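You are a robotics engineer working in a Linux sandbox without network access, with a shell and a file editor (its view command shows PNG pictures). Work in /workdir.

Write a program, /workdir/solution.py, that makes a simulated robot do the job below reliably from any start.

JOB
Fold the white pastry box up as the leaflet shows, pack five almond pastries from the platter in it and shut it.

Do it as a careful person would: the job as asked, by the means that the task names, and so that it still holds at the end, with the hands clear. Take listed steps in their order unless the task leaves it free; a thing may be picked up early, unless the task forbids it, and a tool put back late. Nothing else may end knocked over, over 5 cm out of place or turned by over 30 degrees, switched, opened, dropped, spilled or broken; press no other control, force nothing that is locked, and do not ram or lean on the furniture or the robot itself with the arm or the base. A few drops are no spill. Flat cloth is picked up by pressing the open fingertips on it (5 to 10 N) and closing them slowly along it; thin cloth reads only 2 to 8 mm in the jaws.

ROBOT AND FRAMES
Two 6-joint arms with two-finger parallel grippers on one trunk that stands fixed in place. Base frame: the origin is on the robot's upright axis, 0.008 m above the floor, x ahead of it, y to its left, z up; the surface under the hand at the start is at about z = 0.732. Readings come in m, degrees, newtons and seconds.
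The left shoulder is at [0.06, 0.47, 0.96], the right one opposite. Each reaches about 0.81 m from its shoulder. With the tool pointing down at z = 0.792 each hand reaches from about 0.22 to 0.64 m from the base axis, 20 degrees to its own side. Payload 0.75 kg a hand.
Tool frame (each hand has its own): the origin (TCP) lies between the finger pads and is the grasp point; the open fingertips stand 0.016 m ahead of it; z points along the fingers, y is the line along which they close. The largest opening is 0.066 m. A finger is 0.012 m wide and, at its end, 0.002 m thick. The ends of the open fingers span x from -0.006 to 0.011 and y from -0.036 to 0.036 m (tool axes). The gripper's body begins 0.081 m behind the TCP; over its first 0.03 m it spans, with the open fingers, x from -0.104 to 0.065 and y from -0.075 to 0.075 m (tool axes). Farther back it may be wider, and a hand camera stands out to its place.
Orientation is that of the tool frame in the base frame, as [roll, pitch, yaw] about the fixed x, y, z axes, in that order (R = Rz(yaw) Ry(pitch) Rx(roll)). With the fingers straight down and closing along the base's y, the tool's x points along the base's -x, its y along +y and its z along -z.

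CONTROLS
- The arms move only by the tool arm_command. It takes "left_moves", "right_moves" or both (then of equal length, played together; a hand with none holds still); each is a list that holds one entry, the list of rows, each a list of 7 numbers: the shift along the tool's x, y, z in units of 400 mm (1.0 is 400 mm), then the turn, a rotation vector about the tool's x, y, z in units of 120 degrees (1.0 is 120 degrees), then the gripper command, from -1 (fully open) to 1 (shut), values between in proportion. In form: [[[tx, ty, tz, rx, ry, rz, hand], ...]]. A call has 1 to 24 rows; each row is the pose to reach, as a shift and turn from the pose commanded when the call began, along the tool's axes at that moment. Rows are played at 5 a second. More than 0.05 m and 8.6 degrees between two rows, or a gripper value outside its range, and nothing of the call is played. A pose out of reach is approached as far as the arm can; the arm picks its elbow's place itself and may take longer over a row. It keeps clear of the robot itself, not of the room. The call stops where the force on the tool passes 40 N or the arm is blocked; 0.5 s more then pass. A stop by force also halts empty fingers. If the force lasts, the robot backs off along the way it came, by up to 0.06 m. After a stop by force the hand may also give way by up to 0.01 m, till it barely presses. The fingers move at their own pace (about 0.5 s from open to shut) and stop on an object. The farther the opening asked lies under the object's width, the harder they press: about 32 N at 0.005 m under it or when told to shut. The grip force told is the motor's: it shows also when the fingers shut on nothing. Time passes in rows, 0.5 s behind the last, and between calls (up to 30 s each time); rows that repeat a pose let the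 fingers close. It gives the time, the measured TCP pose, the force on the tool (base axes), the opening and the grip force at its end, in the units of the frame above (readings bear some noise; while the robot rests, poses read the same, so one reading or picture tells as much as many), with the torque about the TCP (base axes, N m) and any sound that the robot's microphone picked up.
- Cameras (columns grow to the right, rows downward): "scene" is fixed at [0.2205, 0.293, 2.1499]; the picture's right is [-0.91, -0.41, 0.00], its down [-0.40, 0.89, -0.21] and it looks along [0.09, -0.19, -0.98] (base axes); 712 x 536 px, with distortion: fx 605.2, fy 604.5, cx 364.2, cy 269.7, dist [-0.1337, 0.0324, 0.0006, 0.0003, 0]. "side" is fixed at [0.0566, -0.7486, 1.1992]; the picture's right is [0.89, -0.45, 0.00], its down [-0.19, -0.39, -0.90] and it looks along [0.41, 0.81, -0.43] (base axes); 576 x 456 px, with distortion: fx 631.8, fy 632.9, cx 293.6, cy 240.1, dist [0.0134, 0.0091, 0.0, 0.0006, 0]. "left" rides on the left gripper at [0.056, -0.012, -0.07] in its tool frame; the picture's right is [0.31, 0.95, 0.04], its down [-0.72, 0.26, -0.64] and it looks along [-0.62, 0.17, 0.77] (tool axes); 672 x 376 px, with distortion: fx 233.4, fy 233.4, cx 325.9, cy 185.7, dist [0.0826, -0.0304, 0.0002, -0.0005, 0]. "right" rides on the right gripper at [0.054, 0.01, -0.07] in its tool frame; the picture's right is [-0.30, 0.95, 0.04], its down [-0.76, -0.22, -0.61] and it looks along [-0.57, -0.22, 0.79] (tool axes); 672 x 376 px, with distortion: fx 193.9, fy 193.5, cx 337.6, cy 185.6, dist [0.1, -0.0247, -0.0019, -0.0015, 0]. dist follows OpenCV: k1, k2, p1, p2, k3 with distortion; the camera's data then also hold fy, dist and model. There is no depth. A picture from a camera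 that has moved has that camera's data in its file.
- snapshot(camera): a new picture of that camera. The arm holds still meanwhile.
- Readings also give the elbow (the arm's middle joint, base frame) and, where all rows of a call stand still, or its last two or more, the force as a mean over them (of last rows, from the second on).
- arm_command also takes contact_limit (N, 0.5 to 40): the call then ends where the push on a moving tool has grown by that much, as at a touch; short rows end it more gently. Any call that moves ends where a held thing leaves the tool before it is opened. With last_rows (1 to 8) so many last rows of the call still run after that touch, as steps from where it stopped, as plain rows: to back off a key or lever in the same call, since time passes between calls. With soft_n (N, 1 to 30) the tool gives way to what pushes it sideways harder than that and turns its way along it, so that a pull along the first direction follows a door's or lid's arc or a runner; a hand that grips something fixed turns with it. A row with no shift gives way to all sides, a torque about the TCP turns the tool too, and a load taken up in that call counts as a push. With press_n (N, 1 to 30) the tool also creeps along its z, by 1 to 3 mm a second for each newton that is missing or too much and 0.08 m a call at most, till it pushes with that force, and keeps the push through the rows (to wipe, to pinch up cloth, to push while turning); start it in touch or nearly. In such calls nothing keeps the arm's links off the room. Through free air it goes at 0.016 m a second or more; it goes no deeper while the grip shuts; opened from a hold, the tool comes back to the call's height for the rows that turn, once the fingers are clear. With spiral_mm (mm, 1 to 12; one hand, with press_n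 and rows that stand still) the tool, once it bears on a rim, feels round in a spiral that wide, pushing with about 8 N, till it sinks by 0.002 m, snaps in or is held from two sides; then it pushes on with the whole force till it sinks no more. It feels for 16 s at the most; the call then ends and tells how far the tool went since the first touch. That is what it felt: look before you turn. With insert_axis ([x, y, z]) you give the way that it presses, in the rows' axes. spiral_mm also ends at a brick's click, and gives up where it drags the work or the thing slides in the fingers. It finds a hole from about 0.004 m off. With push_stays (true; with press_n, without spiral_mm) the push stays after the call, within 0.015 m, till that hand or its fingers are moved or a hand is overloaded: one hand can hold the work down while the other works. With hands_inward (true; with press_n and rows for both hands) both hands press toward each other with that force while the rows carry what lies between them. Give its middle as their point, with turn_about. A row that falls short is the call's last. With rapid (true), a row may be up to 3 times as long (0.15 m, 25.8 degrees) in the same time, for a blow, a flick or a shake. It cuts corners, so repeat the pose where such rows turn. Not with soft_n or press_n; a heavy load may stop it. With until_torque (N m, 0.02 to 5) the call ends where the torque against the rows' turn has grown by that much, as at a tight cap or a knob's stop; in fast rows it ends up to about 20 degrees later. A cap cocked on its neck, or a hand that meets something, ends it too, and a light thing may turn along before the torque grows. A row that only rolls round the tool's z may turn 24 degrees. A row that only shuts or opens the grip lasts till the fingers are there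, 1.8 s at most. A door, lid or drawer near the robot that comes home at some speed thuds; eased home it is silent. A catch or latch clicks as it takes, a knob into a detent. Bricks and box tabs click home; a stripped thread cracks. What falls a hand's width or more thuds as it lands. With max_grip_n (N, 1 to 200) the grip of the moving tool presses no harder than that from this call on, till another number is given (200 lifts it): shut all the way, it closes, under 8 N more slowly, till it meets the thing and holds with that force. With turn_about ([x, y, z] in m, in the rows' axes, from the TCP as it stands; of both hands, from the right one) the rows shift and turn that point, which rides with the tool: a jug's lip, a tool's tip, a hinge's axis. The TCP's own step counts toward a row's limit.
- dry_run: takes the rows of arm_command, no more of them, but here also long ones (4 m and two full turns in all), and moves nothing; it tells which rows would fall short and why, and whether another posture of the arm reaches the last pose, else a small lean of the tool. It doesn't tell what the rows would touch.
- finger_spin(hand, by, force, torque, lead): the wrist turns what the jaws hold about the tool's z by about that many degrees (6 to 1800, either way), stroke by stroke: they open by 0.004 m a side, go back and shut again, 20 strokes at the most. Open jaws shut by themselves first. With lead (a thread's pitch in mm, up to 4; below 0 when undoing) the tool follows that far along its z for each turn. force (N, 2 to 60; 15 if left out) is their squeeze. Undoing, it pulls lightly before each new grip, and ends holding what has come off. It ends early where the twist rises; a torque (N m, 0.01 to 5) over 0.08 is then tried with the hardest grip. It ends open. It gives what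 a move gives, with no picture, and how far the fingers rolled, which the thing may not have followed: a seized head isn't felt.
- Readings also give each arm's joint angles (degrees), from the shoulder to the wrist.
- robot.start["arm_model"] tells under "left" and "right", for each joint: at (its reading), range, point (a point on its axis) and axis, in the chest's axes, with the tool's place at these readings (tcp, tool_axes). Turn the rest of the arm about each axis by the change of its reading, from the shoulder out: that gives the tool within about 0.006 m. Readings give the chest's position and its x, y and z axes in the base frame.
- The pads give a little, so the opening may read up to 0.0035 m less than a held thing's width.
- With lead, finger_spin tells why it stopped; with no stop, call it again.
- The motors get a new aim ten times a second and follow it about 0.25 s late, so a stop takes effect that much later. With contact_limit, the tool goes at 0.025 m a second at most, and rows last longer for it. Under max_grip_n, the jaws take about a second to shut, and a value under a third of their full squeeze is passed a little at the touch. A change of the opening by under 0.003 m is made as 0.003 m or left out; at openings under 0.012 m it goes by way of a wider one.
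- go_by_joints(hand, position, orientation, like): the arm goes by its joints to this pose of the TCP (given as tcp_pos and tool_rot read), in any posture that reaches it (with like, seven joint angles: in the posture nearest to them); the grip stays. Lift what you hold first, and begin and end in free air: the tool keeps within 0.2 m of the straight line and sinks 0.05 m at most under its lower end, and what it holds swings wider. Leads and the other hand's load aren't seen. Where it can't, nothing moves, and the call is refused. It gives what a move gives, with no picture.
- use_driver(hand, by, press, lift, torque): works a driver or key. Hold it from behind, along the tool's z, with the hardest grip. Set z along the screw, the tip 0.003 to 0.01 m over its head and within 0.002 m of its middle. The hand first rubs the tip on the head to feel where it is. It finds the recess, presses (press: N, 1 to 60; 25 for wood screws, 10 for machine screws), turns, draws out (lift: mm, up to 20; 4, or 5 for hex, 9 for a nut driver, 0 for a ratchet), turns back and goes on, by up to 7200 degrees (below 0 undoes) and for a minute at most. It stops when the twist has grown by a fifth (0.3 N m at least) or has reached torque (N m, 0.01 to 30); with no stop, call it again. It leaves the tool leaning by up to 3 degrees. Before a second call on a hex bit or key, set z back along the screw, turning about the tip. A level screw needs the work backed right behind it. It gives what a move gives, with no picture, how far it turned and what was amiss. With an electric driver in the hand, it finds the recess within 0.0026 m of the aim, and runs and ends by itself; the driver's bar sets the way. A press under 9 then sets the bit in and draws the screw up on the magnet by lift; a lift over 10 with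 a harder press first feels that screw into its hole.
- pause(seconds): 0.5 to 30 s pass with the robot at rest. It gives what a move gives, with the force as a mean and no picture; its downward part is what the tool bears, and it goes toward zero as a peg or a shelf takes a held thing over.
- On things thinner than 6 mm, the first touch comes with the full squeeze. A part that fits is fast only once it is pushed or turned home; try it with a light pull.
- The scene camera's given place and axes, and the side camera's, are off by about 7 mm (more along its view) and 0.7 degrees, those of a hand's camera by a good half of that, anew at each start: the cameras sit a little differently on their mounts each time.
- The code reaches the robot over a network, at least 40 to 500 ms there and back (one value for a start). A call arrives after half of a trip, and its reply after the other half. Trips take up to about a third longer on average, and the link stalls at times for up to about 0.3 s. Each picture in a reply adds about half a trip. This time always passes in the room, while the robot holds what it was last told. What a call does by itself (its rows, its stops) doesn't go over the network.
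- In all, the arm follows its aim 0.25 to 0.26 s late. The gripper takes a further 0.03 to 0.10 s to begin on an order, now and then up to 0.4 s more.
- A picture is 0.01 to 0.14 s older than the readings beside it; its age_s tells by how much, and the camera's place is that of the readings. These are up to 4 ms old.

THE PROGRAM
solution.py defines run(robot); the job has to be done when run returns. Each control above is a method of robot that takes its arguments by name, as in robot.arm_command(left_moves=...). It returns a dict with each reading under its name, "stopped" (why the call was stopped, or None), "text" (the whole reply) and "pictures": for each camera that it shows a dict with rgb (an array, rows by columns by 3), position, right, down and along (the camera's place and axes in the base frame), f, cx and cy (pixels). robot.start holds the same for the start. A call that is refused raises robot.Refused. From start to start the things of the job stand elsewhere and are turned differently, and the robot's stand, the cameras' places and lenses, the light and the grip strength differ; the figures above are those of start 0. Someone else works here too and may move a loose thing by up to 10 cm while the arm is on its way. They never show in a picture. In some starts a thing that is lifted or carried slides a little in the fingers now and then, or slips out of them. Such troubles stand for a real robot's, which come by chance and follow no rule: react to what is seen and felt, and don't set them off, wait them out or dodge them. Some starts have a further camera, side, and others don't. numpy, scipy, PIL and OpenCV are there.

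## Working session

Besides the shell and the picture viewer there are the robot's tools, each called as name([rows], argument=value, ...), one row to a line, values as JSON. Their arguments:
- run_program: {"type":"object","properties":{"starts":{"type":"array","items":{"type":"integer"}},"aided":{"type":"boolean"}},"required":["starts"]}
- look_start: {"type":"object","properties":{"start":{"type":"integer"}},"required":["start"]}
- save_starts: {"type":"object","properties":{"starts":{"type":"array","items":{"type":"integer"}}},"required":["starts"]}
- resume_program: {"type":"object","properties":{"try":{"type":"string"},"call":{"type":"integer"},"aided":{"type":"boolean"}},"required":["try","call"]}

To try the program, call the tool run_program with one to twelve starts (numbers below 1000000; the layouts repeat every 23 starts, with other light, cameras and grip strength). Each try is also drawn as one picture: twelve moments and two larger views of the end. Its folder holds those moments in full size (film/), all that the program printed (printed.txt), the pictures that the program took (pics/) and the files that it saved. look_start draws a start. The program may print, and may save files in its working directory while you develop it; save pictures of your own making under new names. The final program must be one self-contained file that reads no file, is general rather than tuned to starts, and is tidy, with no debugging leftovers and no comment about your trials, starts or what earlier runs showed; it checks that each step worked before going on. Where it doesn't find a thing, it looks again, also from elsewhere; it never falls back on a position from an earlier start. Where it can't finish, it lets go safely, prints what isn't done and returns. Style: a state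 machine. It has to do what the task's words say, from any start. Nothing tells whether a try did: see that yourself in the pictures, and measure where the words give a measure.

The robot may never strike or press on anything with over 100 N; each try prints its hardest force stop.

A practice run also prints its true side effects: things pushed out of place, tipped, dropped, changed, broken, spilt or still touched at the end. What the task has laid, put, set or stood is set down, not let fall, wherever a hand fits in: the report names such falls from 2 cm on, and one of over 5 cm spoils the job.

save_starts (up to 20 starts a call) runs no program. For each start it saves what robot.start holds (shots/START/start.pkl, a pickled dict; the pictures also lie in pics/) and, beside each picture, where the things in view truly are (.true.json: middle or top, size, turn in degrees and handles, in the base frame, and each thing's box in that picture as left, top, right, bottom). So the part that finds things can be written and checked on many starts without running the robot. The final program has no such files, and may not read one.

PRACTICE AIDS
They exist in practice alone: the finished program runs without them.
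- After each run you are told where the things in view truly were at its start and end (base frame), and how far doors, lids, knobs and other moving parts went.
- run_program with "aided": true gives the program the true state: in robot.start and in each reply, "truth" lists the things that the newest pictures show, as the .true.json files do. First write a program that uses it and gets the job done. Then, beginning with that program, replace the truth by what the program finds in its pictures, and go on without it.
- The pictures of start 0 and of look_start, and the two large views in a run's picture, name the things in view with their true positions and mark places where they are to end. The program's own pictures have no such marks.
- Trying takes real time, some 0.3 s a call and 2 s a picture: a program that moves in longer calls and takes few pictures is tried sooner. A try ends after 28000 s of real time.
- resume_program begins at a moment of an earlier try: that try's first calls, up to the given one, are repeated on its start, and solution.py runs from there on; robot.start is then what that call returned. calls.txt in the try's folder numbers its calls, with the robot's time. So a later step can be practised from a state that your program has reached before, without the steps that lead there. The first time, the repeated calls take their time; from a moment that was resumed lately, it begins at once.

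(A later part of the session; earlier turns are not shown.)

```bash
cd /workdir && cat src/room.py src/see.py src/watch.py
```

```text
def block(pose, low, high):
    return inv(pose), np.asarray(low, float), np.asarray(high, float)


def clearance(balls, blocks):
    """Least distance between balls (x, y, z, radius) and blocks."""
    least = 1.0
    for undo, low, high in blocks:
        P = apply(undo, balls[:, :3])
        out = np.maximum(low - P, P - high)
        least = min(least, (np.linalg.norm(np.maximum(out, 0), axis=1) + np.minimum(out.max(1), 0) - balls[:, 3]).min())
    return least


def grasp(flip, lean):
    """The tool's pose in the frame of a step: turned over or not, and leaning about the closing line."""
    return (shift(0, 0, -0.0049 * abs(sin(lean))) @ frame(turn((0, 1, 0), lean) @ turn(UP, 180 * flip))
            @ shift(-0.0033, 0, 0))


def between(frames):
    """The frames, with more of them where they lie far apart."""
    out = [frames[0]]
    for A, B in zip(frames, frames[1:]):
        count = int(max(np.linalg.norm(B[:3, 3] - A[:3, 3]) / 0.04, np.linalg.norm(rotvec(A[:3, :3].T @ B[:3, :3])) / 14))
        out += [blend(A, B, t) for t in np.arange(1, count + 1) / (count + 1)] + [B]
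    return out


class Task:
    """The frames that a hand is to go through, led by one that lies `above` the first (a height or a vector)."""

    def __init__(self, arm, frames, gap, lean=0, above=0.06, solid=True):
        self.solid = solid
        self.arm, self.gap, self.leans = arm, gap, range(-lean, lean + 1, 10) if np.isscalar(lean) else lean
        self.frames = [shift(above * UP if np.isscalar(above) else above) @ frames[0], *frames]


class Cramped(Trouble):
    """The box has to stand elsewhere for this step; the argument says where."""


class Mover(Rig):
    """Brings the hands to their work without touching anything on the way."""

    BODY = [block(np.eye(4), (-0.3, -0.63, 0.76), (0.187, 0.63, 0.836))] + [
        block(shift(0.06, y, 0.83), (-0.1, -0.1, 0), (0.135, 0.1, 0.06)) for y in (-0.47, 0.47)]

    def __init__(self, robot):
        super().__init__(robot)
        self.box, self.origin, self.table, self.things = None, None, 0.74, []

    def other(self, arm):
        return self.right if arm is self.left else self.left

    def ease(self, arm, postures, gap, box, fingers=False, beside=None):
        """How comfortable a run of postures is: 1 with ample room, below 0 if it can't be done.

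        The fingers count against the box and the table only if `fingers` is set; `beside` is the other arm.
        """
        if any(q is None for q in postures) or np.abs(np.diff(postures, axis=0)).max(initial=0) > 70:
            return -9.0
        margin = min(arm.margin(q) for q in postures) / 10
        if margin < 0:
            return margin - 2
        balls = arm.balls(postures, gap)
        body, balls = balls[:, 0 if fingers else 6:].reshape(-1, 4), balls.reshape(-1, 4)
        room = min(clearance(balls, self.BODY + self.things), (body[:, 2] - body[:, 3]).min() - self.table + 0.01,
                   clearance(body, box.blocks() if box else []) + 0.01)
        if beside is not None:
            apart = np.linalg.norm(balls[:, None, :3] - beside[:, :3], axis=2) - balls[:, 3:] - beside[:, 3]
            room = min(room, apart.min() + 0.005)
        return min(1.0, margin, room / 0.015)

    def choose(self, arm, frames, gap, leans, box, beside=None):
        """The best way to hold the tool through these frames: (worth, ease, grasp)."""
        best, frames = (-99.0, -99.0, None), between(frames)
        for lean in sorted(leans, key=abs):
            for flip in (0, 1):
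                if best[0] > 1 - abs(lean) / 150:
                    return best
                G = grasp(flip, lean)
                postures = [arm.angles(F @ G) for F in frames]
                ease = self.ease(arm, postures, gap, box, beside=beside)
                roll = abs(postures[0][5] - arm.q[5]) if ease > -9 else 0
                best = max(best, (ease - abs(lean) / 150 - roll / 4000, ease, G), key=lambda option: option[0])
        return best

    def aside(self, arm):
        other = self.other(arm)
        return other.balls(other.q, other.gap)

    def travel(self, arm, goal):
        """Go to these joint angles, by a detour if the straight way is not free."""
        beside, gap = self.aside(arm), max(arm.gap, arm.aim_gap)

        def raised(q, up, back):
            T = arm.chain.forward(q + arm.offset)
            inward = unit((arm.chain.shoulder - T[:3, 3]) * (1, 1, 0))
            return arm.angles(shift(up * UP + back * inward) @ T)

        def ease(stops):
            if any(q is None for q in stops):
                return -9.0
            way = [q for a, b in zip(stops, stops[1:]) for q in np.linspace(a, b, int(np.abs(b - a).max() / 1.5) + 3)]
            return self.ease(arm, way or stops, gap, self.box, True, beside)

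        enough, ways = min(0.9, ease([arm.q]), ease([goal])) - 0.05, []
        for rise in [None] + [(up, back) for up in (0.05, 0.11, 0.18) for back in (0, 0.06)]:
            middle = [raised(q, *rise) for q in (arm.q, goal)] if rise else []
            for stops in [middle[:1], middle[1:], middle][:1 + len(middle)]:
                ways.append((ease([arm.q, *stops, goal]), stops))
                if ways[-1][0] >= enough:
                    break
            if ways[-1][0] >= enough:
                break
        worth, stops = max(ways, key=lambda way: way[0])
        if worth < min(0, enough):
            raise Trouble(f"the {arm.name} arm has no free way")
        for q in stops + [goal]:
            self.jump(arm, q)

    def fits(self, box):
        """Whether the box can stand there: on the table, and clear of the other things."""
        u, v, _ = apply(inv(self.origin), box.pose[:3, 3])
        return -0.065 < u < 0.16 and -0.35 < v < 0.14 and self.spare(box) > min(0.014, self.spare(self.box) - 0.001)

    def spare(self, box):
        return clearance(np.pad(box.rim(), ((0, 0), (0, 1))), self.BODY + self.things)

    def best_place(self, tasks, places):
        """Of the (cost, pose) places for the box, the one where the hands do these tasks best, or None."""
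        best, goal = -9.0, None
        for cost, pose in sorted(places, key=lambda place: place[0]):
            if best > 0.8 - cost:
                break
            if not all(self.fits(Box(blend(self.box.pose, pose, t), self.box.angles)) for t in (1, 0.66, 0.33)):
                continue
            move, worst = pose @ inv(self.box.pose), 0.8
            for task in tasks:
                if worst > max(0.1, best + cost):
                    frames = [move @ F for F in task.frames]
                    worst = min(worst, self.choose(task.arm, frames, task.gap, task.leans, task.solid and Box(pose, self.box.angles))[1])
            if worst > max(0.1, best + cost):
                best, goal = worst - cost, pose
        return goal

    def make_room(self, *tasks):
        """Make sure that the box stands where the hands can do these tasks."""
        here = self.box.pose
        places = [(np.linalg.norm((x, y, 6 * a)) / 250, shift(x / 1000, y / 1000, 0) @ here @ frame(turn(UP, a)))
                  for x in range(-120, 121, 20) for y in range(-270, 181, 30) for a in (-12, 0, 12)]
        goal = self.best_place(tasks, [(-0.5, here)] + places)
        if goal is not None and not np.allclose(goal, here):
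            raise Cramped(goal)

    def approach(self, task, alone=True):
        """Bring the hand to the first frame of the task, held so that it can go through all of them."""
        arm = task.arm
        if alone:
            self.make_room(task)
        _, ease, G = self.choose(arm, task.frames, task.gap, task.leans, task.solid and self.box, self.aside(arm))
        if ease < -0.1:
            raise Trouble(f"the {arm.name} hand has no room")
        self.travel(arm, arm.angles(shift(0.004 * UP) @ task.frames[0] @ G))
        arm.grasp = G
        arm.aim = arm.tips
        return Path(arm).to(task.frames[0], task.gap).to().to()

    def withdraw(self, arm, gap=None, by=0.06):
        """Let go, take the load off and draw the fingers back."""
        back = unit(UP - arm.pose[:3, 2])
        path = Path(arm).to(gap=gap, push=0, rows=2).to()
        self.play(path.to(shift(0.008 * back) @ arm.aim, rows=2).to(shift(by * back) @ arm.aim, step=0.02))




def around(view, box, margin, cell):
    """A map of the table under and round the box."""
    pose = frame(tool_axes(UP, np.cross(UP, box.pose[:3, 0])), box.pose[:3, 3])
    rim = apply(inv(pose), box.rim())[:, :2]
    return Map(view, pose, rim.min(0) - margin, rim.max(0) + margin, cell)


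def search_box(view, box, reach, yaws):
    """The box shifted and turned on the table to where it covers the most card and the least wood."""
    chart, options = around(view, box, reach + 0.05, 0.005), []
    evidence = np.dstack([chart.card * ramp(chart.bright, 0.4, 0.8) - chart.wood, chart.wood])
    for yaw in yaws:
        turned = Box(about(box.pose[:3, 3], UP, yaw) @ box.pose, box.angles)
        stencil = (chart.draw(turned.drawing(view.pose[:3, 3])) > 0).astype(np.float32)
        score, move = chart.match(evidence, np.dstack([stencil - cv2.blur(stencil, (9, 9)), -0.25 * stencil]), reach)
        options.append((score, move @ turned.pose))
    return Box(max(options, key=lambda option: option[0])[1], box.angles)


def edge_marks(box, eye, along=0.0):
    return np.vstack([apply(T, PANELS[name].marks + along * PANELS[name].ways) for name, T in box.faces(eye).items()])


def outline(view, box):
    """Which edge marks lie on the box's outline in this view, their pixels and their outward normals."""
    eye, chart = view.pose[:3, 3], around(view, box, 0.08, 0.002)
    image, marks, ahead = chart.draw(box.drawing(eye)), edge_marks(box, eye), edge_marks(box, eye, 1e-4)
    labels = np.concatenate([[k] * len(panel.marks) for k, panel in enumerate(PANELS.values(), 1)])

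    def across(a, b):
        return (b - a)[:, ::-1] * (1, -1) / (np.linalg.norm(b - a, axis=1, keepdims=True) + 1e-12)

    cells, pixels = chart.cells(marks), view.pixels(marks)
    normals = across(cells, chart.cells(ahead))
    seen = {k: sample(image, cells + k * normals, cv2.INTER_NEAREST) for k in (-4, -2, 2, 4)}
    side = sum(s * ((seen[2 * s] == 0) & (seen[4 * s] == 0) & (seen[-2 * s] == labels)) for s in (-1, 1))
    keep = np.flatnonzero((side != 0) & view.inside(pixels))
    return keep, pixels[keep], -(side[:, None] * across(pixels, view.pixels(ahead)))[keep]


def find_edges(view, box, radius):
    """Seek the card's edge within `radius` pixels of the outline: marks, pixels found, normals, and marks in plain view."""
    keep, pixels, normals = outline(view, box)
    steps = np.arange(-radius - 3, radius + 3.01, 0.25)
    rgb = view.colours(pixels[:, None] + normals[:, None] * steps[:, None])
    white, bright = view.palette.white(rgb), view.palette.bright(rgb)
    wood = (view.palette.grey(rgb) < 0.45) & (bright > 0.22)
    drop, steps = (white[:, 8:-16] - white[:, 16:-8]) * wood[:, 24:], steps[12:-12]
    peak = drop.max(1, keepdims=True)
    weights = np.maximum(drop - 0.6 * peak, 0) * (np.abs(steps - steps[drop.argmax(1), None]) < 2)
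    offsets, found = weights @ steps / (weights.sum(1) + 1e-9), peak[:, 0] > 0.15
    plain = wood[:, len(steps) // 2 + 24] | (bright[:, len(steps) // 2:][:, :25].min(1) > 0.5)
    return keep[found], (pixels + normals * offsets[:, None])[found], normals[found], plain.sum()


def refit(misfit, x, spread, wide, narrow):
    """One least-squares step, x being about 0 within `spread`, that ever more plays down misfits over `narrow`."""
    errors, step = misfit(x), 0 * x
    J = np.column_stack([(misfit(x + 0.01 * e) - errors) / 0.01 for e in np.eye(len(x))])
    for scale in np.geomspace(wide, narrow, 10):
        weighted, prior = J.T / (1 + ((errors + J @ step) / scale) ** 2), (scale / 2 / spread) ** 2
        step = -np.linalg.solve(weighted @ J + np.diag(prior), weighted @ errors + prior * x)
    return x + step, weighted @ J


def align(model, views, spread, radii):
    """Fit the box `model(x)` to the views, x being about 0 within `spread`.

    Gives x, its information matrix, and how many marks fit and are in plain view.
    """
    x = np.zeros(len(spread))
    for radius in radii:
        edges = [find_edges(view, model(x), radius) for view in views]

        def misfit(x):
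            box = model(x)
            return np.concatenate([((view.pixels(edge_marks(box, view.pose[:3, 3])[keep]) - found) * normals).sum(1)
                                   for view, (keep, found, normals, _) in zip(views, edges)])

        x, information = refit(misfit, x, spread / 3, radius, max(0.6, radius / 6))
    return x, information, (np.abs(misfit(x)) < 1).sum(), sum(edge[3] for edge in edges)


def beyond(x, y, half, corner=0.0):
    """How far points lie outside a rectangle with rounded corners."""
    a, b = np.abs(x) - half[0] + corner, np.abs(y) - half[1] + corner
    return np.hypot(np.maximum(a, 0), np.maximum(b, 0)) + np.minimum(np.maximum(a, b), 0) - corner


def contrast(half, corner, inner, outer):
    """A stencil: the mean of a band inside a rectangle's edge less that of a band outside it."""
    def weights(x, y):
        d = beyond(x, y, half, corner)
        inside, outside = ramp(-d, 0, 0.002) * (d > -inner), ramp(d, 0, 0.002) * ramp(outer - d, 0, 0.002)
        return inside / inside.sum() - outside / outside.sum()
    return weights


def find_platter(view, table):
    """The platter's frame and half size, or None."""
    chart = Map(view, shift(0, 0, table + 0.006), (0.15, -0.6), (0.85, 0.3), 0.003)
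    plain, options = 1 - ramp(chart.tan, 0.2, 0.8) - chart.card * ramp(chart.bright, 0.6, 0.8) / 2, []
    for half in np.outer((0.94, 0.97, 1, 1.03, 1.06), (0.166, 0.074)):
        options.append((*chart.find(plain, contrast(half, 0, 0.015, 0.012), 0.21, range(0, 180, 2)), half))
    score, pose, half = max(options, key=lambda option: option[0])
    return (pose, half) if score > 0.45 else None


def find_leaflet(view, box):
    """The leaflet, which stands leaning back, as a list of one block or none."""
    chart = Map(view, shift(0, 0, box.pose[2, 3]), (0.3, -0.45), (0.85, 0.9), 0.003)
    taken = ndimage.binary_dilation(chart.draw(box.drawing(view.pose[:3, 3])), iterations=2)
    parts, count = ndimage.label(ndimage.binary_opening((chart.card > 0.6) & (chart.bright > 0.6) & ~taken, iterations=2))
    sizes = np.bincount(parts.ravel(), minlength=2)[1:]
    if sizes.max() < 500:
        return []
    sheet = ndimage.binary_fill_holes(parts == 1 + sizes.argmax())
    edge, options = chart.points[sheet & ~ndimage.binary_erosion(sheet)], []
    for yaw in range(-50, 51):
        P = edge @ turn(UP, yaw)
        options.append((P[P[:, 0] < P[:, 0].min() + 0.008], yaw))
    foot, yaw = max(options, key=lambda option: len(option[0]))
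    pose = frame(turn(UP, yaw)) @ shift(foot[:, 0].min(), 0, foot[0, 2]) @ frame(turn((0, 1, 0), 25))
    return [block(pose, (0, foot[:, 1].min() - 0.005, 0), (0.3, foot[:, 1].max() + 0.005, 0.3))]


class Watcher(Mover):
    """Finds the things, calibrates the arms and the cameras on the flat blank, and keeps track of the box."""

    PARK = vec(-65, -10, 100, 0, 90, 0)
    ARM_SPREAD = vec(1.5, 0.6, 0.6, 3, 3, 3, 0.4, 0.4, 0.4, 4, 4, 4)

    def __init__(self, robot):
        super().__init__(robot)
        self.scene_mount, self.palettes, self.platter, self.leaflet = np.eye(4), {}, None, []

    def look(self, camera):
        view = View(self.robot.snapshot(camera=camera)["pictures"][camera])
        if camera in HANDS:
            arm = self.arms[HANDS.index(camera)]
            view.posture = arm.chain.inverse(view.pose @ inv(arm.told_mount), arm.q)
            view.pose = arm.chain.forward(view.posture + arm.offset) @ arm.mount
        else:
            view.pose = view.pose @ self.scene_mount
        view.palette = self.palettes.get(camera)
        if view.palette is None:
            chart = around(view, self.box, 0.08, 0.005) if self.box else Map(
                view, shift(0, 0, self.table), (0.25, -0.35), (0.62, 0.55), 0.005)
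            view.palette = Palette(chart.rgb)
        return view

    def park(self, *arms):
        for arm in arms:
            if np.abs(arm.q - self.PARK).max() > 8:
                self.travel(arm, self.PARK)

    def sighting(self, arm, target, heading, slope, distance, roll=0):
        """Joint angles that show the target in the part of the hand's picture that the fingers leave free."""
        sight = tool_axes(arm.mount[:3, 2] - 0.3 * arm.mount[:3, 1], vec(0, 1, 0))
        R = turn(UP, heading) @ turn((0, 1, 0), slope - 90) @ DOWN @ turn(UP, roll)
        return arm.angles(frame(R, target - distance * R[:, 2]) @ inv(frame(sight, arm.mount[:3, 3])))

    def find_blank(self):
        """Look over the table for the flat blank and what stands round it; gives the view."""
        self.park(*self.arms)
        view = self.look("scene")
        rough = search_box(view, Box(shift(0.42, 0.15, self.table)), 0.25, range(-48, 49, 4))
        x, _, fitting, plain = align(lambda x: Box(rough.pose @ motion([0, 0, *x])), [view], vec(3, 10, 10, 10), (6, 3, 2))
        if fitting < max(150, 0.7 * plain):
            raise Trouble("the flat box is not to be seen")
        self.box, self.palettes["scene"] = Box(rough.pose @ motion([0, 0, *x])), view.palette
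        self.survey(view)
        return view

    def survey(self, view):
        self.origin, self.table = self.box.pose, self.box.pose[2, 3] - HALF
        self.leaflet, self.platter = find_leaflet(view, self.box), find_platter(view, self.table)
        if self.platter is None:
            raise Trouble("the platter is not to be seen")
        pose, half = self.platter
        self.things = self.leaflet + [block(pose, (*-half, -0.006), (*half, 0.024))]

    def sight_blank(self, view, box, radii):
        """The blank's pose in the camera's frame and the weights of that measurement, or None."""
        guess = inv(view.pose) @ box.pose
        x, information, fitting, plain = align(lambda x: Box(view.pose @ motion(x) @ guess), [view],
                                               vec(4, 4, 4, 20, 20, 20), radii)
        if fitting < max(50, 0.75 * plain):
            return None
        covariance = np.linalg.inv(information + 1e-4 * np.eye(6)) + np.diag(vec(0.05, 0.05, 0.05, 0.3, 0.3, 0.3) ** 2)
        return motion(x) @ guess, np.linalg.cholesky(np.linalg.inv(covariance)).T

    def survey_postures(self, arm, count):
        """Postures, as unlike each other as can be, from which the hand's camera sees the blank."""
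        random, options = np.random.default_rng(0), []
        for _ in range(3000):
            target = apply(self.box.pose, random.uniform((-0.08, -0.14, 0), (0.08, 0.12, 0)))
            q = self.sighting(arm, target, *random.uniform((-180, 40, 0.22, -50), (180, 80, 0.36, 50)))
            if arm.margin(q) > 12 and len(options) < 120:
                T, balls = arm.chain.forward(q), arm.balls(q, OPEN)
                if T[2, 2] < -0.6 and T[2, 3] > self.table + 0.09 and clearance(balls, self.BODY + self.things) > 0.045:
                    options.append((T[2, 3], q))
        if len(options) < count:
            raise Trouble(f"the {arm.name} hand can't get a view of the box")
        postures, scale = np.array([q for _, q in sorted(options, key=lambda option: -option[0])]), vec(2, 2, 1.5, 1.5, 1.5, 0.6)
        chosen = [postures[0]]
        while len(chosen) < count:
            chosen.append(postures[np.linalg.norm((postures[:, None] - chosen) * scale, axis=2).min(1).argmax()])
        for k in range(1, count):
            chosen[k:] = sorted(chosen[k:], key=lambda q: np.abs(q - chosen[k - 1]).max())
        return chosen

    def adjust(self, sights, x):
        """Fit the joints' offsets, the cameras' mounts and the blank's pose to all sights; gives the misfit of each."""
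        def misfit(x):
            blank, parts = self.origin @ motion([0, 0, *x[24:]]), dict(zip(self.arms, x[:24].reshape(2, 2, 6)))
            out = []
            for arm, view, seen, weights in sights:
                camera = arm.chain.forward(view.posture + parts[arm][0]) @ arm.told_mount @ motion(parts[arm][1])
                out.append(weights @ amounts(inv(camera) @ blank @ inv(seen)))
            return np.concatenate(out)

        for _ in range(2):
            x[:] = refit(misfit, x, np.r_[self.ARM_SPREAD, self.ARM_SPREAD, 2, 25, 25, 25], 30, 2)[0]
        for arm, (offset, mount) in zip(self.arms, x[:24].reshape(2, 2, 6)):
            arm.offset, arm.mount = offset, arm.told_mount @ motion(mount)
        self.box = Box(self.origin @ motion([0, 0, *x[24:]]))
        return np.abs(misfit(x)).reshape(-1, 6).max(1)

    def calibrate(self):
        """Look at the blank from many postures, to learn where the fingers and the cameras truly are."""
        scene, sights = self.find_blank(), []
        before, x = self.box, np.zeros(28)
        for arm in self.arms:
            for q in self.survey_postures(arm, 12):
                self.travel(arm, q)
                self.take(self.robot.pause(seconds=0.5))
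                view = self.look(arm.name)
                rough = sum(sight[0] is arm for sight in sights) < 4
                seen = None if rough else self.sight_blank(view, self.box, (8, 5, 3, 2))
                seen = seen or self.sight_blank(view, search_box(view, self.box, 0.07, range(-9, 10, 3)), (20, 12, 8, 5, 3, 2))
                if seen:
                    sights.append((arm, view, *seen))
                    misfits = self.adjust(sights, x)
                self.note('sight %s' % (seen and misfits.round(1)[-3:]))
            self.park(arm)
        for arm in self.arms:
            good = [sight[1] for k, sight in enumerate(sights) if sight[0] is arm and misfits[k] < 5]
            if len(good) < 7:
                raise Trouble(f"the {arm.name} hand's views of the box don't agree")
            self.palettes[arm.name] = Palette(np.vstack([around(view, self.box, 0.08, 0.01).rgb for view in good]))
        self.scene_mount = self.scene_mount @ self.scene_error(scene, before)
        calibrated = self.box.pose
        view = self.find_blank()
        if np.abs(amounts(inv(calibrated) @ self.box.pose)[2:5]).max() > 1.5:
            raise Trouble("the box was moved while it was being looked at")
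        self.box = Box(calibrated)
        self.survey(view)

    def scene_error(self, view, box):
        """The least change of the scene camera's pose that puts the blank, seen as `box`, where the arms found it."""
        seen = self.sight_blank(view, box, (3, 2, 2))
        if seen is None:
            raise Trouble("the flat box is not to be seen")

        def misfit(x):
            error = amounts(inv(view.pose @ motion(x)) @ self.box.pose @ inv(seen[0]))
            return np.r_[5 * seen[1] @ error, x / (0.7, 0.7, 0.7, 7, 7, 14)]

        return motion(optimize.least_squares(misfit, np.zeros(6)).x)
```

```bash
cd /workdir && cat src/fold.py
```

```text
FOOT = (0, -0.0931, -HALF)


def straddle(H, inner, tilt, gap, along=0.0):
    """Fingers across a crease H: the inner fingertip at (y, z) = inner, the closing line raised by tilt."""
    y, z = vec(0, cos(tilt), sin(tilt)), vec(0, sin(tilt), -cos(tilt))
    return H @ frame(tool_axes(z, y), vec(along, *inner) + y * gap / 2)


def swung(H, degrees):
    """The motion that turns things about a crease."""
    return about(H[:3, 3], H[:3, 0], degrees)


def opening(slant, depth):
    """Finger gap round a panel that meets the closing line at `slant`, its edge `depth` up the outer finger."""
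    return max(CARD, (depth * cos(slant) + CARD) / sin(slant) - 0.096 * depth)


def span(a, b, step):
    """From a (left out) to b in steps no longer than step."""
    return np.linspace(a, b, int(np.ceil(abs(b - a) / step - 1e-6)) + 1)[1:]


class Folder(Watcher):
    """The folds of the box."""

    def lift_ear(self, name):
        """Press beside the crease with one finger and raise the ear's end with the other."""
        arm, H, length = self.left, self.box.crease(name), PANELS[name].length
        gap, inner, start, top = length + 0.005, (-0.005, HALF), -2.1, 46
        frames = [straddle(H, inner, tilt, gap) for tilt in (start, top)]
        path = self.approach(Task(arm, frames, OPEN)).to(straddle(H, (-0.006, 0.012), start, OPEN), step=0.02)
        path.to(straddle(H, (-0.006, HALF + 0.001), start, OPEN), step=0.004)
        path.to(straddle(H, (-0.006, HALF), start, OPEN), push=-2 * UP).to().to(frames[0], gap).to()
        self.play(path.to(push=-13 * UP).to(gap=gap - 0.012).to(rows=5), max_grip_n=7)
        inset, path = arm.gap + 0.001 - length, Path(arm)
        for tilt in span(start, top, 3.5):
            inner = (-inset - 0.004 * tilt / top, HALF)
            path.to(straddle(H, inner, tilt, arm.gap), push=-14 * UP - 4 * H[:3, 1])
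        self.play(path)
        self.note('lifted', arm)
        path = Path(arm)
        for tilt in span(top, 24, 6):
            path.to(straddle(H, inner, tilt, arm.gap), push=-8 * UP)
        self.play(path.to(straddle(H, inner, 24, OPEN), OPEN, push=0, rows=2))
        self.withdraw(arm)
        self.box.angles[name] = 20

    def raise_by_ear(self, side, top=54):
        """Take the raised back ear across its width and turn the side up with it."""
        arm, H, width = self.left, self.box.crease(side + " side"), 0.0454
        along = apply(inv(H) @ self.box.panel(side + " back ear"), (0, 0.029, 0))[0]
        F = straddle(H, (0.0023, HALF), -1, width, along)
        path = self.approach(Task(arm, [F, swung(H, top) @ F], OPEN, 20))
        path.to(shift(0.012 * UP) @ F, step=0.02).to(shift(0.003 * UP) @ F, rows=2)
        path.to(gap=width + 0.002, rows=2).to(F, width - 0.015, push=-3 * UP, rows=3).to(rows=3)
        self.play(path, max_grip_n=22)
        path = Path(arm)
        for tilt in span(0, top, 3.5):
            path.to(swung(H, tilt) @ F, push=-8 * UP)
        self.play(path.to(rows=8))
        self.note('top', arm)
        path = Path(arm)
        for tilt in span(top, top - 22, 6):
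            path.to(swung(H, tilt) @ F, push=-3 * UP)
        self.play(path, max_grip_n=200)
        self.withdraw(arm, 0.06)
        self.box.angles[side + " side"] = 25

    def astride(self, name, angle, height, along=0.0):
        """Fingers astride a wall bent to angle, their tips `height` from its crease."""
        H = self.box.crease(name)
        return straddle(H, (height * cos(angle), height * sin(angle)), angle - 90, 0, along)

    def turn_up(self, name, goal, first, room=0.0, along=0.0, hold=3.0, steepest=50):
        """One stroke: close the fingers round a panel's edge, the tool tilted by `first`, and bend it toward goal.

        `room` is how far the crease floats over the table; it is brought down as the fingers close.
        """
        arm, H, angle, length = self.left, self.box.crease(name), self.box.angles[name], PANELS[name].length
        first = max(first, angle - 90)
        depth = min((length - 0.004) * sin(angle - first), (length * sin(angle) + room - 0.002) / cos(first))
        shut = 90 if depth > 0.029 else 58

        def width(slant):
            return opening(slant, depth)

        def holding(tilt, slant):
            a = tilt + slant
            edge = length * vec(cos(a), sin(a)) + HALF * vec(sin(a), -cos(a))
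            return straddle(H, edge + depth * vec(sin(tilt), -cos(tilt)), tilt, -width(slant), along)

        slant, last = angle - first, min(steepest, goal - shut + 3)
        start, wide = holding(first, slant), min(OPEN, width(slant) + 0.018)
        path = self.approach(Task(arm, [start, holding(first, shut), holding(last, shut)], wide, 10, 0.05))
        path.to(start @ shift(0, 0.002, -0.004), step=0.015).to().to(start, width(slant), rows=3)
        path.to(push=-7 * UP)
        for s in span(slant, shut, 3.5):
            path.to(holding(first, s), max(0, width(s) - 0.010))
        self.play(path.to(gap=0, rows=2)); self.note('shut', arm)
        slant = min(np.arange(slant, 91), key=lambda s: abs(width(s) - arm.gap - 0.001) - s * 1e-7)
        path = Path(arm).to(holding(first, slant), step=0.004)
        for tilt in span(first, last, 3.5):
            path.to(holding(tilt, slant))
        self.play(path); self.note(f'top {slant:.0f}', arm)
        self.take(self.robot.pause(seconds=hold))
        path = Path(arm)
        for tilt in span(last, max(-10, 0.58 * (last + slant) - slant), 6):
            path.to(holding(tilt, slant), push=-2 * UP)
        self.play(path)
        self.withdraw(arm, min(OPEN, arm.gap + 0.022), by=0.05)
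        self.box.angles[name] = 0.57 * (last + slant)

    def twist_ear(self, name, goal=150, hold=8):
        """Pinch an ear of a standing side and swing it in, leaning on it so that the box stays put."""
        arm, H, angle = self.left, self.box.crease(name), self.box.angles[name]
        up = np.sign(H[2, 0])
        F = H @ frame(tool_axes((-up, 0, 0), UP), (0.004 * up, 0.034, 0))
        path = self.approach(Task(arm, [swung(H, a) @ F for a in (angle, 65, goal)], 0.025, 20, 0.04))
        path.to(swung(H, angle) @ F, step=0.015).to(gap=0, rows=3).to().to(push=-12 * UP)
        for a in span(angle, goal, 7):
            path.to(swung(H, a) @ F)
        self.play(path); self.note('twisted', arm)
        self.take(self.robot.pause(seconds=hold))
        path = Path(arm)
        for a in span(goal, 0.55 * goal, 7):
            path.to(swung(H, a) @ F)
        self.play(path)
        self.withdraw(arm, 0.022, by=0.04)
        self.box.angles[name] = 0.53 * goal

    def drag(self, goal):
        """Slide the empty box to another pose with the fingertips on its floor."""
        arm, options = self.left, []
        for spot in ((0, 0.03), (-0.05, 0.04), (0.05, 0.04), (0, -0.03)):
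            start = straddle(self.box.pose, (spot[1] - 0.03, HALF), 0, 0.06, spot[0])
            end = goal @ inv(self.box.pose) @ start
            task = Task(arm, [start, end], 0.06, 30, 0.07)
            options.append((self.choose(arm, task.frames, 0.06, task.leans, None)[0], task))
        task = max(options, key=lambda option: option[0])[1]
        _, start, end = task.frames
        path = self.approach(task, alone=False).to(shift(0.006 * UP) @ start, step=0.02)
        self.play(path.to(start, push=-10 * UP, rows=3).to(end, step=0.008, degrees=1.5).to())
        self.withdraw(arm, by=0.07)
        self.box.pose = goal

    def fold_side(self, side):
        name = side + " side"
        for _ in range(4):
            if self.see().angles[side + " back ear"] > 9:
                break
            self.lift_ear(side + " back ear")
        self.raise_by_ear(side)
        assert self.see().angles[name] > 10
        for _ in range(4):
            angle = self.box.angles[name]
            if angle < 75:
                self.turn_up(name, 137, 0 if angle < 45 else -12, hold=3 if angle < 45 else 12)
                self.see()

    def raise_front(self):
        """The left hand lifts the box by its near side, the right gets under the front flap and stands it up."""
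        left, right, box = self.left, self.right, self.box
        hold = self.astride("near side", box.angles["near side"], 0.015, 0.0)
        lifted = swung(box.panel("flap") @ shift(0, PANELS["flap"].length, 0), -5) @ hold
        H = box.crease("front")

        def pushing(out, height):
            return straddle(H, (out, height), 0, 0, 0.07) @ frame(turn(UP, 90))

        arc = [pushing(0.103 * cos(a) - 0.010, 0.103 * sin(a) - 0.038) for a in (28, 36, 44, 52, 60)]
        arc += [pushing(0.064 * cos(a) + 0.004, 0.064 * sin(a) - 0.003) for a in (66, 74, 82, 90, 95)]
        before, under = pushing(0.12, 0.006), pushing(0.096, 0.004)
        lifting = Task(left, [hold, lifted], 0.03, 30)
        raising = Task(right, [before, under, *arc], 0, (-25, 25, -35, 35, -45, 45), 0.04)
        self.make_room(lifting, raising)
        self.play(self.approach(lifting, alone=False).to(hold, step=0.02).to(gap=0, rows=3).to().to(lifted, step=0.008))
        self.play(self.approach(raising, alone=False).to(before, step=0.015).to(under, step=0.008)); self.note('under', left, right)
        self.play(Path(left).to(hold, rows=8).to(push=-8 * UP), Path(right).to(arc[0], rows=8)); self.note('down', left, right)
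        path = Path(right)
        for F in arc[1:]:
            path.to(F, step=0.006)
        self.play(path); self.note('up', left, right)
        self.take(self.robot.pause(seconds=8))
        path = Path(right)
        for a in span(90, 48, 5):
            path.to(pushing(0.064 * cos(a) + 0.004 + 0.02 * max(0, 1 - (a - 48) / 21), 0.064 * sin(a) - 0.003))
        self.play(path)
        self.play(Path(right).to(pushing(0.12, 0.08), step=0.02))
        self.withdraw(left, 0.025)
        box.angles["front"] = 50

    def front_point(self, front, rim, inner, inset=0.0):
        """In the front crease's (y, z): a point on the inner wall's outside, with the creases so bent."""
        box = self.box.bent({"front": front, "rim": rim, "inner": inner})
        return apply(inv(box.crease("front")) @ box.panel("inner"), (0, 0.0476 - inset, -HALF))[1:]

    def pin(self, u, v):
        """Both fingertips on the flat card, side by side across the box."""
        return self.box.pose @ frame(tool_axes(-UP, vec(1, 0, 0)), (u, v, HALF))

    def press(self, task, force):
        F = task.frames[1]
        path = self.approach(task, alone=False).to(shift(0.006 * UP) @ F, step=0.02)
        self.play(path.to(F, push=-force * UP, rows=3).to())

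    def crease_front(self):
        """Pinch the inner wall and lean it over, so that both creases at the front wall's top keep a bend."""
        arm, H, angles = self.left, self.box.crease("front"), self.box.angles

        def holding(bend, depth, thick=0.0):
            tilt = max(-10, sum(bend) - 79)
            gap = opening(min(90, sum(bend) - tilt), depth) + thick
            return straddle(H, self.front_point(*bend) + depth * vec(sin(tilt), -cos(tilt)), tilt, -gap, 0.025), gap

        rest, half, full, end = [angles[name] for name in ("front", "rim", "inner")], (28, 10, 45), (14, 78, 45), (32, 48, 27)
        start, gap = holding(rest, 0.036)
        frames = [start, holding(half, 0.036)[0], *(holding(bend, 0.052)[0] for bend in np.linspace(half, full, 5))]
        path = self.approach(Task(arm, frames, min(OPEN, gap + 0.024), 20)).to(start, step=0.015).to(gap=gap, rows=3)
        for k, bend in enumerate(np.linspace(rest, half, 14)):
            F, gap = holding(bend, 0.036)
            path.to(F, max(0, gap - 0.010), push=-k * UP)
        self.play(path.to(rows=5)); self.note('half', arm)
        path = Path(arm).to(push=0, rows=2).to(holding(half, 0.036, 0.004)[0], 0.016, rows=2)
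        self.play(path.to(holding(half, 0.058, 0.004)[0], rows=4).to(push=-8 * UP, rows=2).to(holding(half, 0.058)[0], 0, rows=3).to().to()); self.note('deep', arm)
        path = Path(arm)
        for bend in np.linspace(half, full, 16):
            path.to(holding(bend, 0.056)[0], push=-13 * UP)
        self.play(path); self.note('creased', arm)
        self.take(self.robot.pause(seconds=10))
        path = Path(arm)
        for k, bend in enumerate(np.linspace(full, end, 10)):
            path.to(holding(bend, 0.052)[0], push=(k - 9) * UP)
        self.play(path)
        self.withdraw(arm, 0.028, by=0.065)
        self.box.angles.update(front=36, rim=48, inner=27)

    def lock_front(self):
        """The left hand pins the box; the right stands the front up, rolls the inner wall over and squeezes it home."""
        arm, H, angles = self.right, self.box.crease("front"), self.box.angles

        def rolling(front, total):
            rim = np.interp(total - front, (0, 100, 180), (0, 58, 88))
            tip = self.front_point(front, rim, total - front - rim, 0.010)
            across = 0.048 * vec(cos(front), sin(front)) + (HALF, 0) - tip
            tilt = np.clip(np.degrees(np.arctan2(across[1], across[0])), -40, np.interp(total, (230, 270), (0, 4)))
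            gap = across[0] / cos(tilt) if total > 150 else 0.044
            return straddle(H, tip, tilt, gap), gap

        def reached(front):
            tip = apply(inv(H) @ arm.tips, (0, -arm.gap / 2, 0))[1:] - 0.052 * vec(cos(front + 6), sin(front + 6))
            return np.degrees(np.arctan2(tip[1], tip[0])) % 360 + 2

        rest = vec(angles["front"], angles["front"] + angles["rim"] + angles["inner"])
        stages = [rest, vec(60, 150), vec(83, 150), vec(83, 165)]
        frames = [rolling(*stage)[0] for stage in stages + [(83, 195), (90, 230), (90, 273)]]
        before = shift(0.018 * H[:3, 1]) @ frames[0]
        pinning = Task(self.left, [self.pin(0, 0.045)], 0.04, (-35,), 0.06)
        task = Task(arm, [before, *frames], 0.044, 30, 0.03)
        self.make_room(task, pinning)
        self.press(pinning, 18)
        path = self.approach(task, alone=False).to(before, step=0.012).to(frames[0], step=0.008)
        for a, b in zip(stages, stages[1:]):
            for t in span(0, 1, 4 / np.abs(b - a).max()):
                path.to(*rolling(*(a + t * (b - a))))
        self.play(path); self.note('stood', arm)
        total, force = 165, 12
        for _ in range(22):
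            front = np.interp(total, (195, 220), (83, 90))
            F, gap = rolling(front, min(273, total + 7))
            squeeze = force * max(0, sin(total - 180)) / 1500
            self.play(Path(arm).to(F, max(0, gap - squeeze), -force * max(0.3, cos(total - 180)) * UP, rows=3).to())
            now = reached(front); self.note(f'{force} N {now:.0f}', arm)
            force = min(24, force + 3) if now < total + 4 else max(10, force - 7)
            total = max(now, 165)
            if arm.gap < 0.0105:
                break
        self.play(Path(arm).to(rolling(90, 273)[0], 0, push=-12 * UP, rows=3).to(rows=3)); self.note('home', arm)
        self.play(Path(arm).to(gap=0.04, push=0, rows=4).to(rows=4)); self.note('open', arm)
        self.box.angles.update(front=90, rim=90, inner=90)

    def on_front(self, tilt, height=0.007, gap=0.0097):
        """Fingers astride the double front wall, the outer one on its outside."""
        return straddle(self.box.crease("front"), (HALF, height), tilt, -gap)

    def seat_front(self):
        """Press on top of the front wall so that its tabs go right into their slots."""
        F = self.pin(0, -0.0868) @ shift(0, 0, -0.051)
        self.press(Task(self.left, [F], 0.06, 20, 0.03), 10); self.note('top', self.left)
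        self.play(Path(self.left).to(push=-18 * UP, rows=2).to(rows=3)); self.note('top', self.left)
        self.play(Path(self.left).to(push=-28 * UP, rows=2).to(rows=8)); self.note('top', self.left)
        self.withdraw(self.left, by=0.04)

    def carry(self, pose):
        """With the front wall in the right hand, slide the box and tip it on its front edge."""
        self.box.pose = pose
        tilt = -5 if pose[2, 1] > 0.05 else 6
        self.play(Path(self.right).to(self.on_front(tilt), push=-9 * UP, step=0.008, degrees=3).to())

    def present(self, task, flat):
        """Hold the box tipped forward, where the left hand can do a task on its lid."""
        places = [(np.linalg.norm((x, y, 4 * a, 2 * tip)) / 250,
                   shift(x / 1000, y / 1000, 0) @ flat @ about(FOOT, UP, a) @ about(FOOT, (1, 0, 0), tip))
                  for x in range(-60, 61, 20) for y in (-30, 0, 30) for a in (-12, 0, 12) for tip in (10, 19, 28)]
        goal = self.best_place([task, Task(self.right, [self.on_front(-5)], 0.01, 0, 0)], places)
        if goal is None:
            raise Trouble("there is no room to fold the lid")
        P('present', mm(goal[:3, 3]), rotvec(goal[:3, :3]).round())
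        self.carry(goal)

    def fold_aloft(self, name, flat, goal=140, hold=10):
        """Close the fingers round a panel of the raised lid and turn it over its crease."""
        arm, angle, length = self.left, self.box.angles[name], PANELS[name].length
        along = apply(inv(self.box.crease(name)) @ self.box.panel("lid"), (0, 0.1, 0))[0]
        depth, slant = 0.031, 50
        first, last = angle - slant, goal - 87

        def holding(tilt, slant):
            a = tilt + slant
            edge = length * vec(cos(a), sin(a)) + HALF * vec(sin(a), -cos(a))
            return straddle(self.box.crease(name), edge + depth * vec(sin(tilt), -cos(tilt)), tilt, -opening(slant, depth), along)

        def plan():
            H = self.box.crease(name)
            wide = straddle(H, (0.002, 0.006), angle - 30, OPEN, along)
            return Task(arm, [wide, holding(first, slant), holding(first, 90), holding(last, 90)], OPEN, 40, 0.045 * H[:3, 2])

        self.present(plan(), flat); self.see(); self.note('tipped', self.right)
        task = plan()
        path = self.approach(task, alone=False).to(task.frames[1], step=0.012).to(task.frames[2], opening(slant, depth), rows=5)
        self.play(path); self.note('astride', arm, self.right); path = Path(arm)
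        for s in span(slant, 90, 3.5):
            path.to(holding(first, s), max(0, opening(s, depth) - 0.010))
        self.play(path.to(gap=0, rows=2)); self.note('shut', arm, self.right); path = Path(arm)
        for tilt in span(first, last, 4.5):
            path.to(holding(tilt, 90))
        self.play(path); self.note('top', arm, self.right)
        self.take(self.robot.pause(seconds=hold))
        path = Path(arm)
        for tilt in span(last, 0.58 * goal - 90, 6):
            path.to(holding(tilt, 90))
        self.play(path.to(gap=0.03, rows=3).to().to(path.end[0] @ shift(0, 0, -0.055), step=0.015))
        self.box.angles[name] = 0.57 * goal

    def behind_lid(self, back, lid, reach=0.153, off=0.0):
        """Fingertips on the lid's outside, `reach` from its crease, with the back wall and the lid so bent."""
        point = apply(self.box.bent({"back": back, "lid": lid}).panel("lid"), (0, reach, -HALF - off))
        lean = np.interp(back + lid, (85, 170), (50, 40))
        axes = self.box.pose[:3, :3] @ turn((1, 0, 0), -lean) @ tool_axes(-UP, vec(1, 0, 0))
        return frame(axes, point) @ shift(0.0049 * np.interp(back + lid + lean, (170, 190), (1, -1)), 0, 0)

    def raise_lid(self):
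        """The right hand pins the floor; the left lifts the lid by a wing, gets behind it and stands it up."""
        arm, box, top = self.left, self.box, 70
        pinning = Task(self.right, [self.pin(0, 0.0)], 0.04, (30,), 0.06)
        H, options = box.crease("back"), []
        for wing in ("near wing", "far wing"):
            F = self.astride(wing, box.angles[wing], 0.013, apply(inv(box.crease(wing)) @ box.panel("lid"), (0, 0.075, 0))[0])
            F = about(F[:3, 3], H[:3, 0], -33) @ F
            options.append(Task(arm, [F, swung(H, top) @ F], 0.03, 0, -0.055 * F[:3, 2]))
        lifting = max(options, key=lambda task: self.choose(arm, task.frames, task.gap, task.leans, box)[0])
        P('lifting', [self.choose(arm, task.frames, task.gap, task.leans, box)[0] for task in options])
        self.make_room(pinning, lifting)
        self.press(pinning, 15)
        F, path = lifting.frames[1], self.approach(lifting, alone=False)
        path.to(F, step=0.015).to(gap=0, rows=3).to()
        for a in [*span(0, top, 4), *[top] * 10, *span(top, 32, 4)]:
            path.to(swung(H, a) @ F)
        self.play(path); self.note('lifted', arm)
        self.withdraw(arm, 0.025, by=0.05)
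        box.angles["back"] = 24
        start, lid = self.see().angles["back"], 6
        arc = [self.behind_lid(a, lid, off=0.020 * np.tan(np.radians(max(0, 55 - a - lid)))) for a in span(start - 17, 88, 4)]
        arc += [self.behind_lid(90, lid + a) for a in (4, 8, 12, 16)]
        path = self.approach(Task(arm, arc, 0.04, 0, -0.04 * arc[0][:3, 2]), alone=False)
        for k, F in enumerate(arc):
            path.to(F, step=0.012)
            if k % 4 == 0: self.play(path); self.note('arc', arm); path = Path(arm)
        self.play(path.to()); self.note('up', arm)
        self.take(self.robot.pause(seconds=10))
        path = Path(arm)
        for a in span(100, 48, 5):
            path.to(self.behind_lid(a, lid))
        self.play(path.to(path.end[0] @ shift(0, 0, -0.05), step=0.02))
        self.withdraw(self.right)
        self.box.angles["back"] = 54

    def before_front(self, v, height):
        """Fingertips side by side, coming from in front of the box."""
        return self.box.pose @ frame(turn((1, 0, 0), 45) @ tool_axes(-UP, vec(1, 0, 0)), (0, v, height)) @ shift(-0.0049, 0, 0)

    def press_over(self, name, goal=160, hold=10):
        """Take a standing wing by its edge and carry that over toward the lid, leaning on it."""
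        arm, H, angle = self.left, self.box.crease(name), self.box.angles[name]
        along, reach = apply(inv(H) @ self.box.panel("lid"), (0, 0.1, 0))[0], PANELS[name].length - 0.007

        def holding(a):
            return straddle(H, reach * vec(cos(a), sin(a)), np.interp(a, (50, 90, 145), (-15, 0, 46)), 0, along)

        path = self.approach(Task(arm, [holding(a) for a in (angle, 110, goal)], 0.03, 20, 0.04))
        path.to(holding(angle), step=0.015).to().to(gap=0, rows=3).to(rows=4).to(push=-8 * UP)
        for a in span(angle, goal, 5):
            path.to(holding(a), push=-np.interp(a, (90, 130), (8, 14)) * UP)
        self.play(path.to(), max_grip_n=12); self.note('over', arm)
        for force in (18, 22, 26):
            if arm.tips[2, 3] > arm.aim[2, 3] + 0.0015:
                self.play(Path(arm).to(push=-force * UP, rows=2).to()); self.note('more', arm)
        self.take(self.robot.pause(seconds=hold))
        path = Path(arm)
        for a in span(goal, 0.59 * goal, 6):
            path.to(holding(a), push=-np.interp(a, (100, 160), (2, 12)) * UP)
        self.play(path, max_grip_n=200)
        self.withdraw(arm, 0.025, by=0.04)
        self.box.angles[name] = 0.59 * goal

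    def on_corner(self, lid, flap, reach=0.025):
        """One fingertip on the lid and the other on its flap, `reach` from the crease: the frame and the gap."""
        box = self.box.bent({"back": 88, "lid": lid + 2, "flap": flap})
        low, high = apply(box.panel("flap"), (0, reach, -HALF)), apply(box.panel("lid"), (0, 0.15, -HALF))
        return frame(tool_axes(np.cross(high - low, box.pose[:3, 0]), high - low), (low + high) / 2), np.linalg.norm(high - low)

    def shut_lid(self):
        """The left hand swings the lid over and then backs the box; the right tucks the flap in and presses the lid home."""
        left, right, angles, ahead = self.left, self.right, self.box.angles, self.box.pose[:3, 1]
        stop, flap = self.before_front(-0.095, 0.04), angles["flap"]
        arc = [self.behind_lid(a, angles["lid"], np.interp(a, (45, 90), (0.15, 0.08))) for a in span(angles["back"] - 12, 90, 4)]
        arc += [self.behind_lid(90, a, np.interp(a, (10, 58), (0.08, 0.06))) for a in span(angles["lid"], 58, 3)]
        backing = frame(arc[-1][:3, :3], apply(self.box.pose, (0, 0.0945, 0.038))) @ shift(0.0049, 0, 0)
        swinging = Task(left, [*arc[::4], backing], 0.04, 0, -0.04 * arc[0][:3, 2], False)
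        stopping = Task(right, [stop], 0.04, 0, -0.03 * stop[:3, 2])
        taken, gap = self.on_corner(66, flap)
        coming = [frame(taken[:3, :3], self.on_corner(a, flap)[0][:3, 3]) for a in span(45, 66, 3)]
        tucking = Task(right, [*coming[::3], self.on_corner(78, 103)[0]], gap, 20, 0.012, False)
        self.make_room(swinging, stopping, tucking)
        self.play(self.approach(stopping, alone=False).to(stop, step=0.01))
        path = self.approach(swinging, alone=False)
        for k, F in enumerate(arc):
            path.to(F, step=0.012)
            if k % 4 == 0: self.play(path); self.note('arc', left); path = Path(left)
        self.play(path.to()); self.note('half', left, right)
        angles.update(back=90, lid=58)
        self.play(Path(right).to(self.before_front(-0.14, 0.07), step=0.02))
        path = self.approach(tucking, alone=False)
        for F in coming:
            path.to(F)
        self.play(path.to(push=-3 * UP)); self.note('taken', left, right)
        path = Path(left).to(shift(0.012 * UP + 0.02 * ahead) @ arc[-1], step=0.012).to(shift(0.025 * (UP + ahead)) @ backing, step=0.015)
        self.play(path.to(shift(0.012 * ahead) @ backing, step=0.012).to(backing, step=0.004).to()); self.note('backed', left, right)
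        for lid, bend, force in ((68, 80, 4), (70, 95, 7), (73, 102, 9), (76, 102, 9)):
            self.play(Path(right).to(*self.on_corner(lid, bend), force * ahead - 3 * UP, rows=5).to(), Path(left).to(push=-0.7 * force * ahead, rows=5))
            self.note(f'tuck {lid} {bend}', left, right)

        def on_lid(lid):
            point = apply(inv(self.box.pose) @ self.box.bent({"lid": lid}).panel("lid"), (0, 0.155, -HALF))
            return straddle(self.box.pose, point[1:], 14, -0.05)

        self.play(Path(right).to(on_lid(79), 0.05, -3 * UP, rows=6), Path(left).to(push=0, rows=5)); self.note('off', left, right)
        for a in (83, 87, 90):
            self.play(Path(right).to(on_lid(a), push=-8 * UP, rows=3).to()); self.note(f'down {a}', left, right)
        self.take(self.robot.pause(seconds=10))
        self.play(Path(left).to(shift(0.03 * ahead) @ backing, step=0.01))
        self.withdraw(left, by=0.08); self.note('left off')
        self.withdraw(right, by=0.09)
        angles.update(back=90, lid=90)
```

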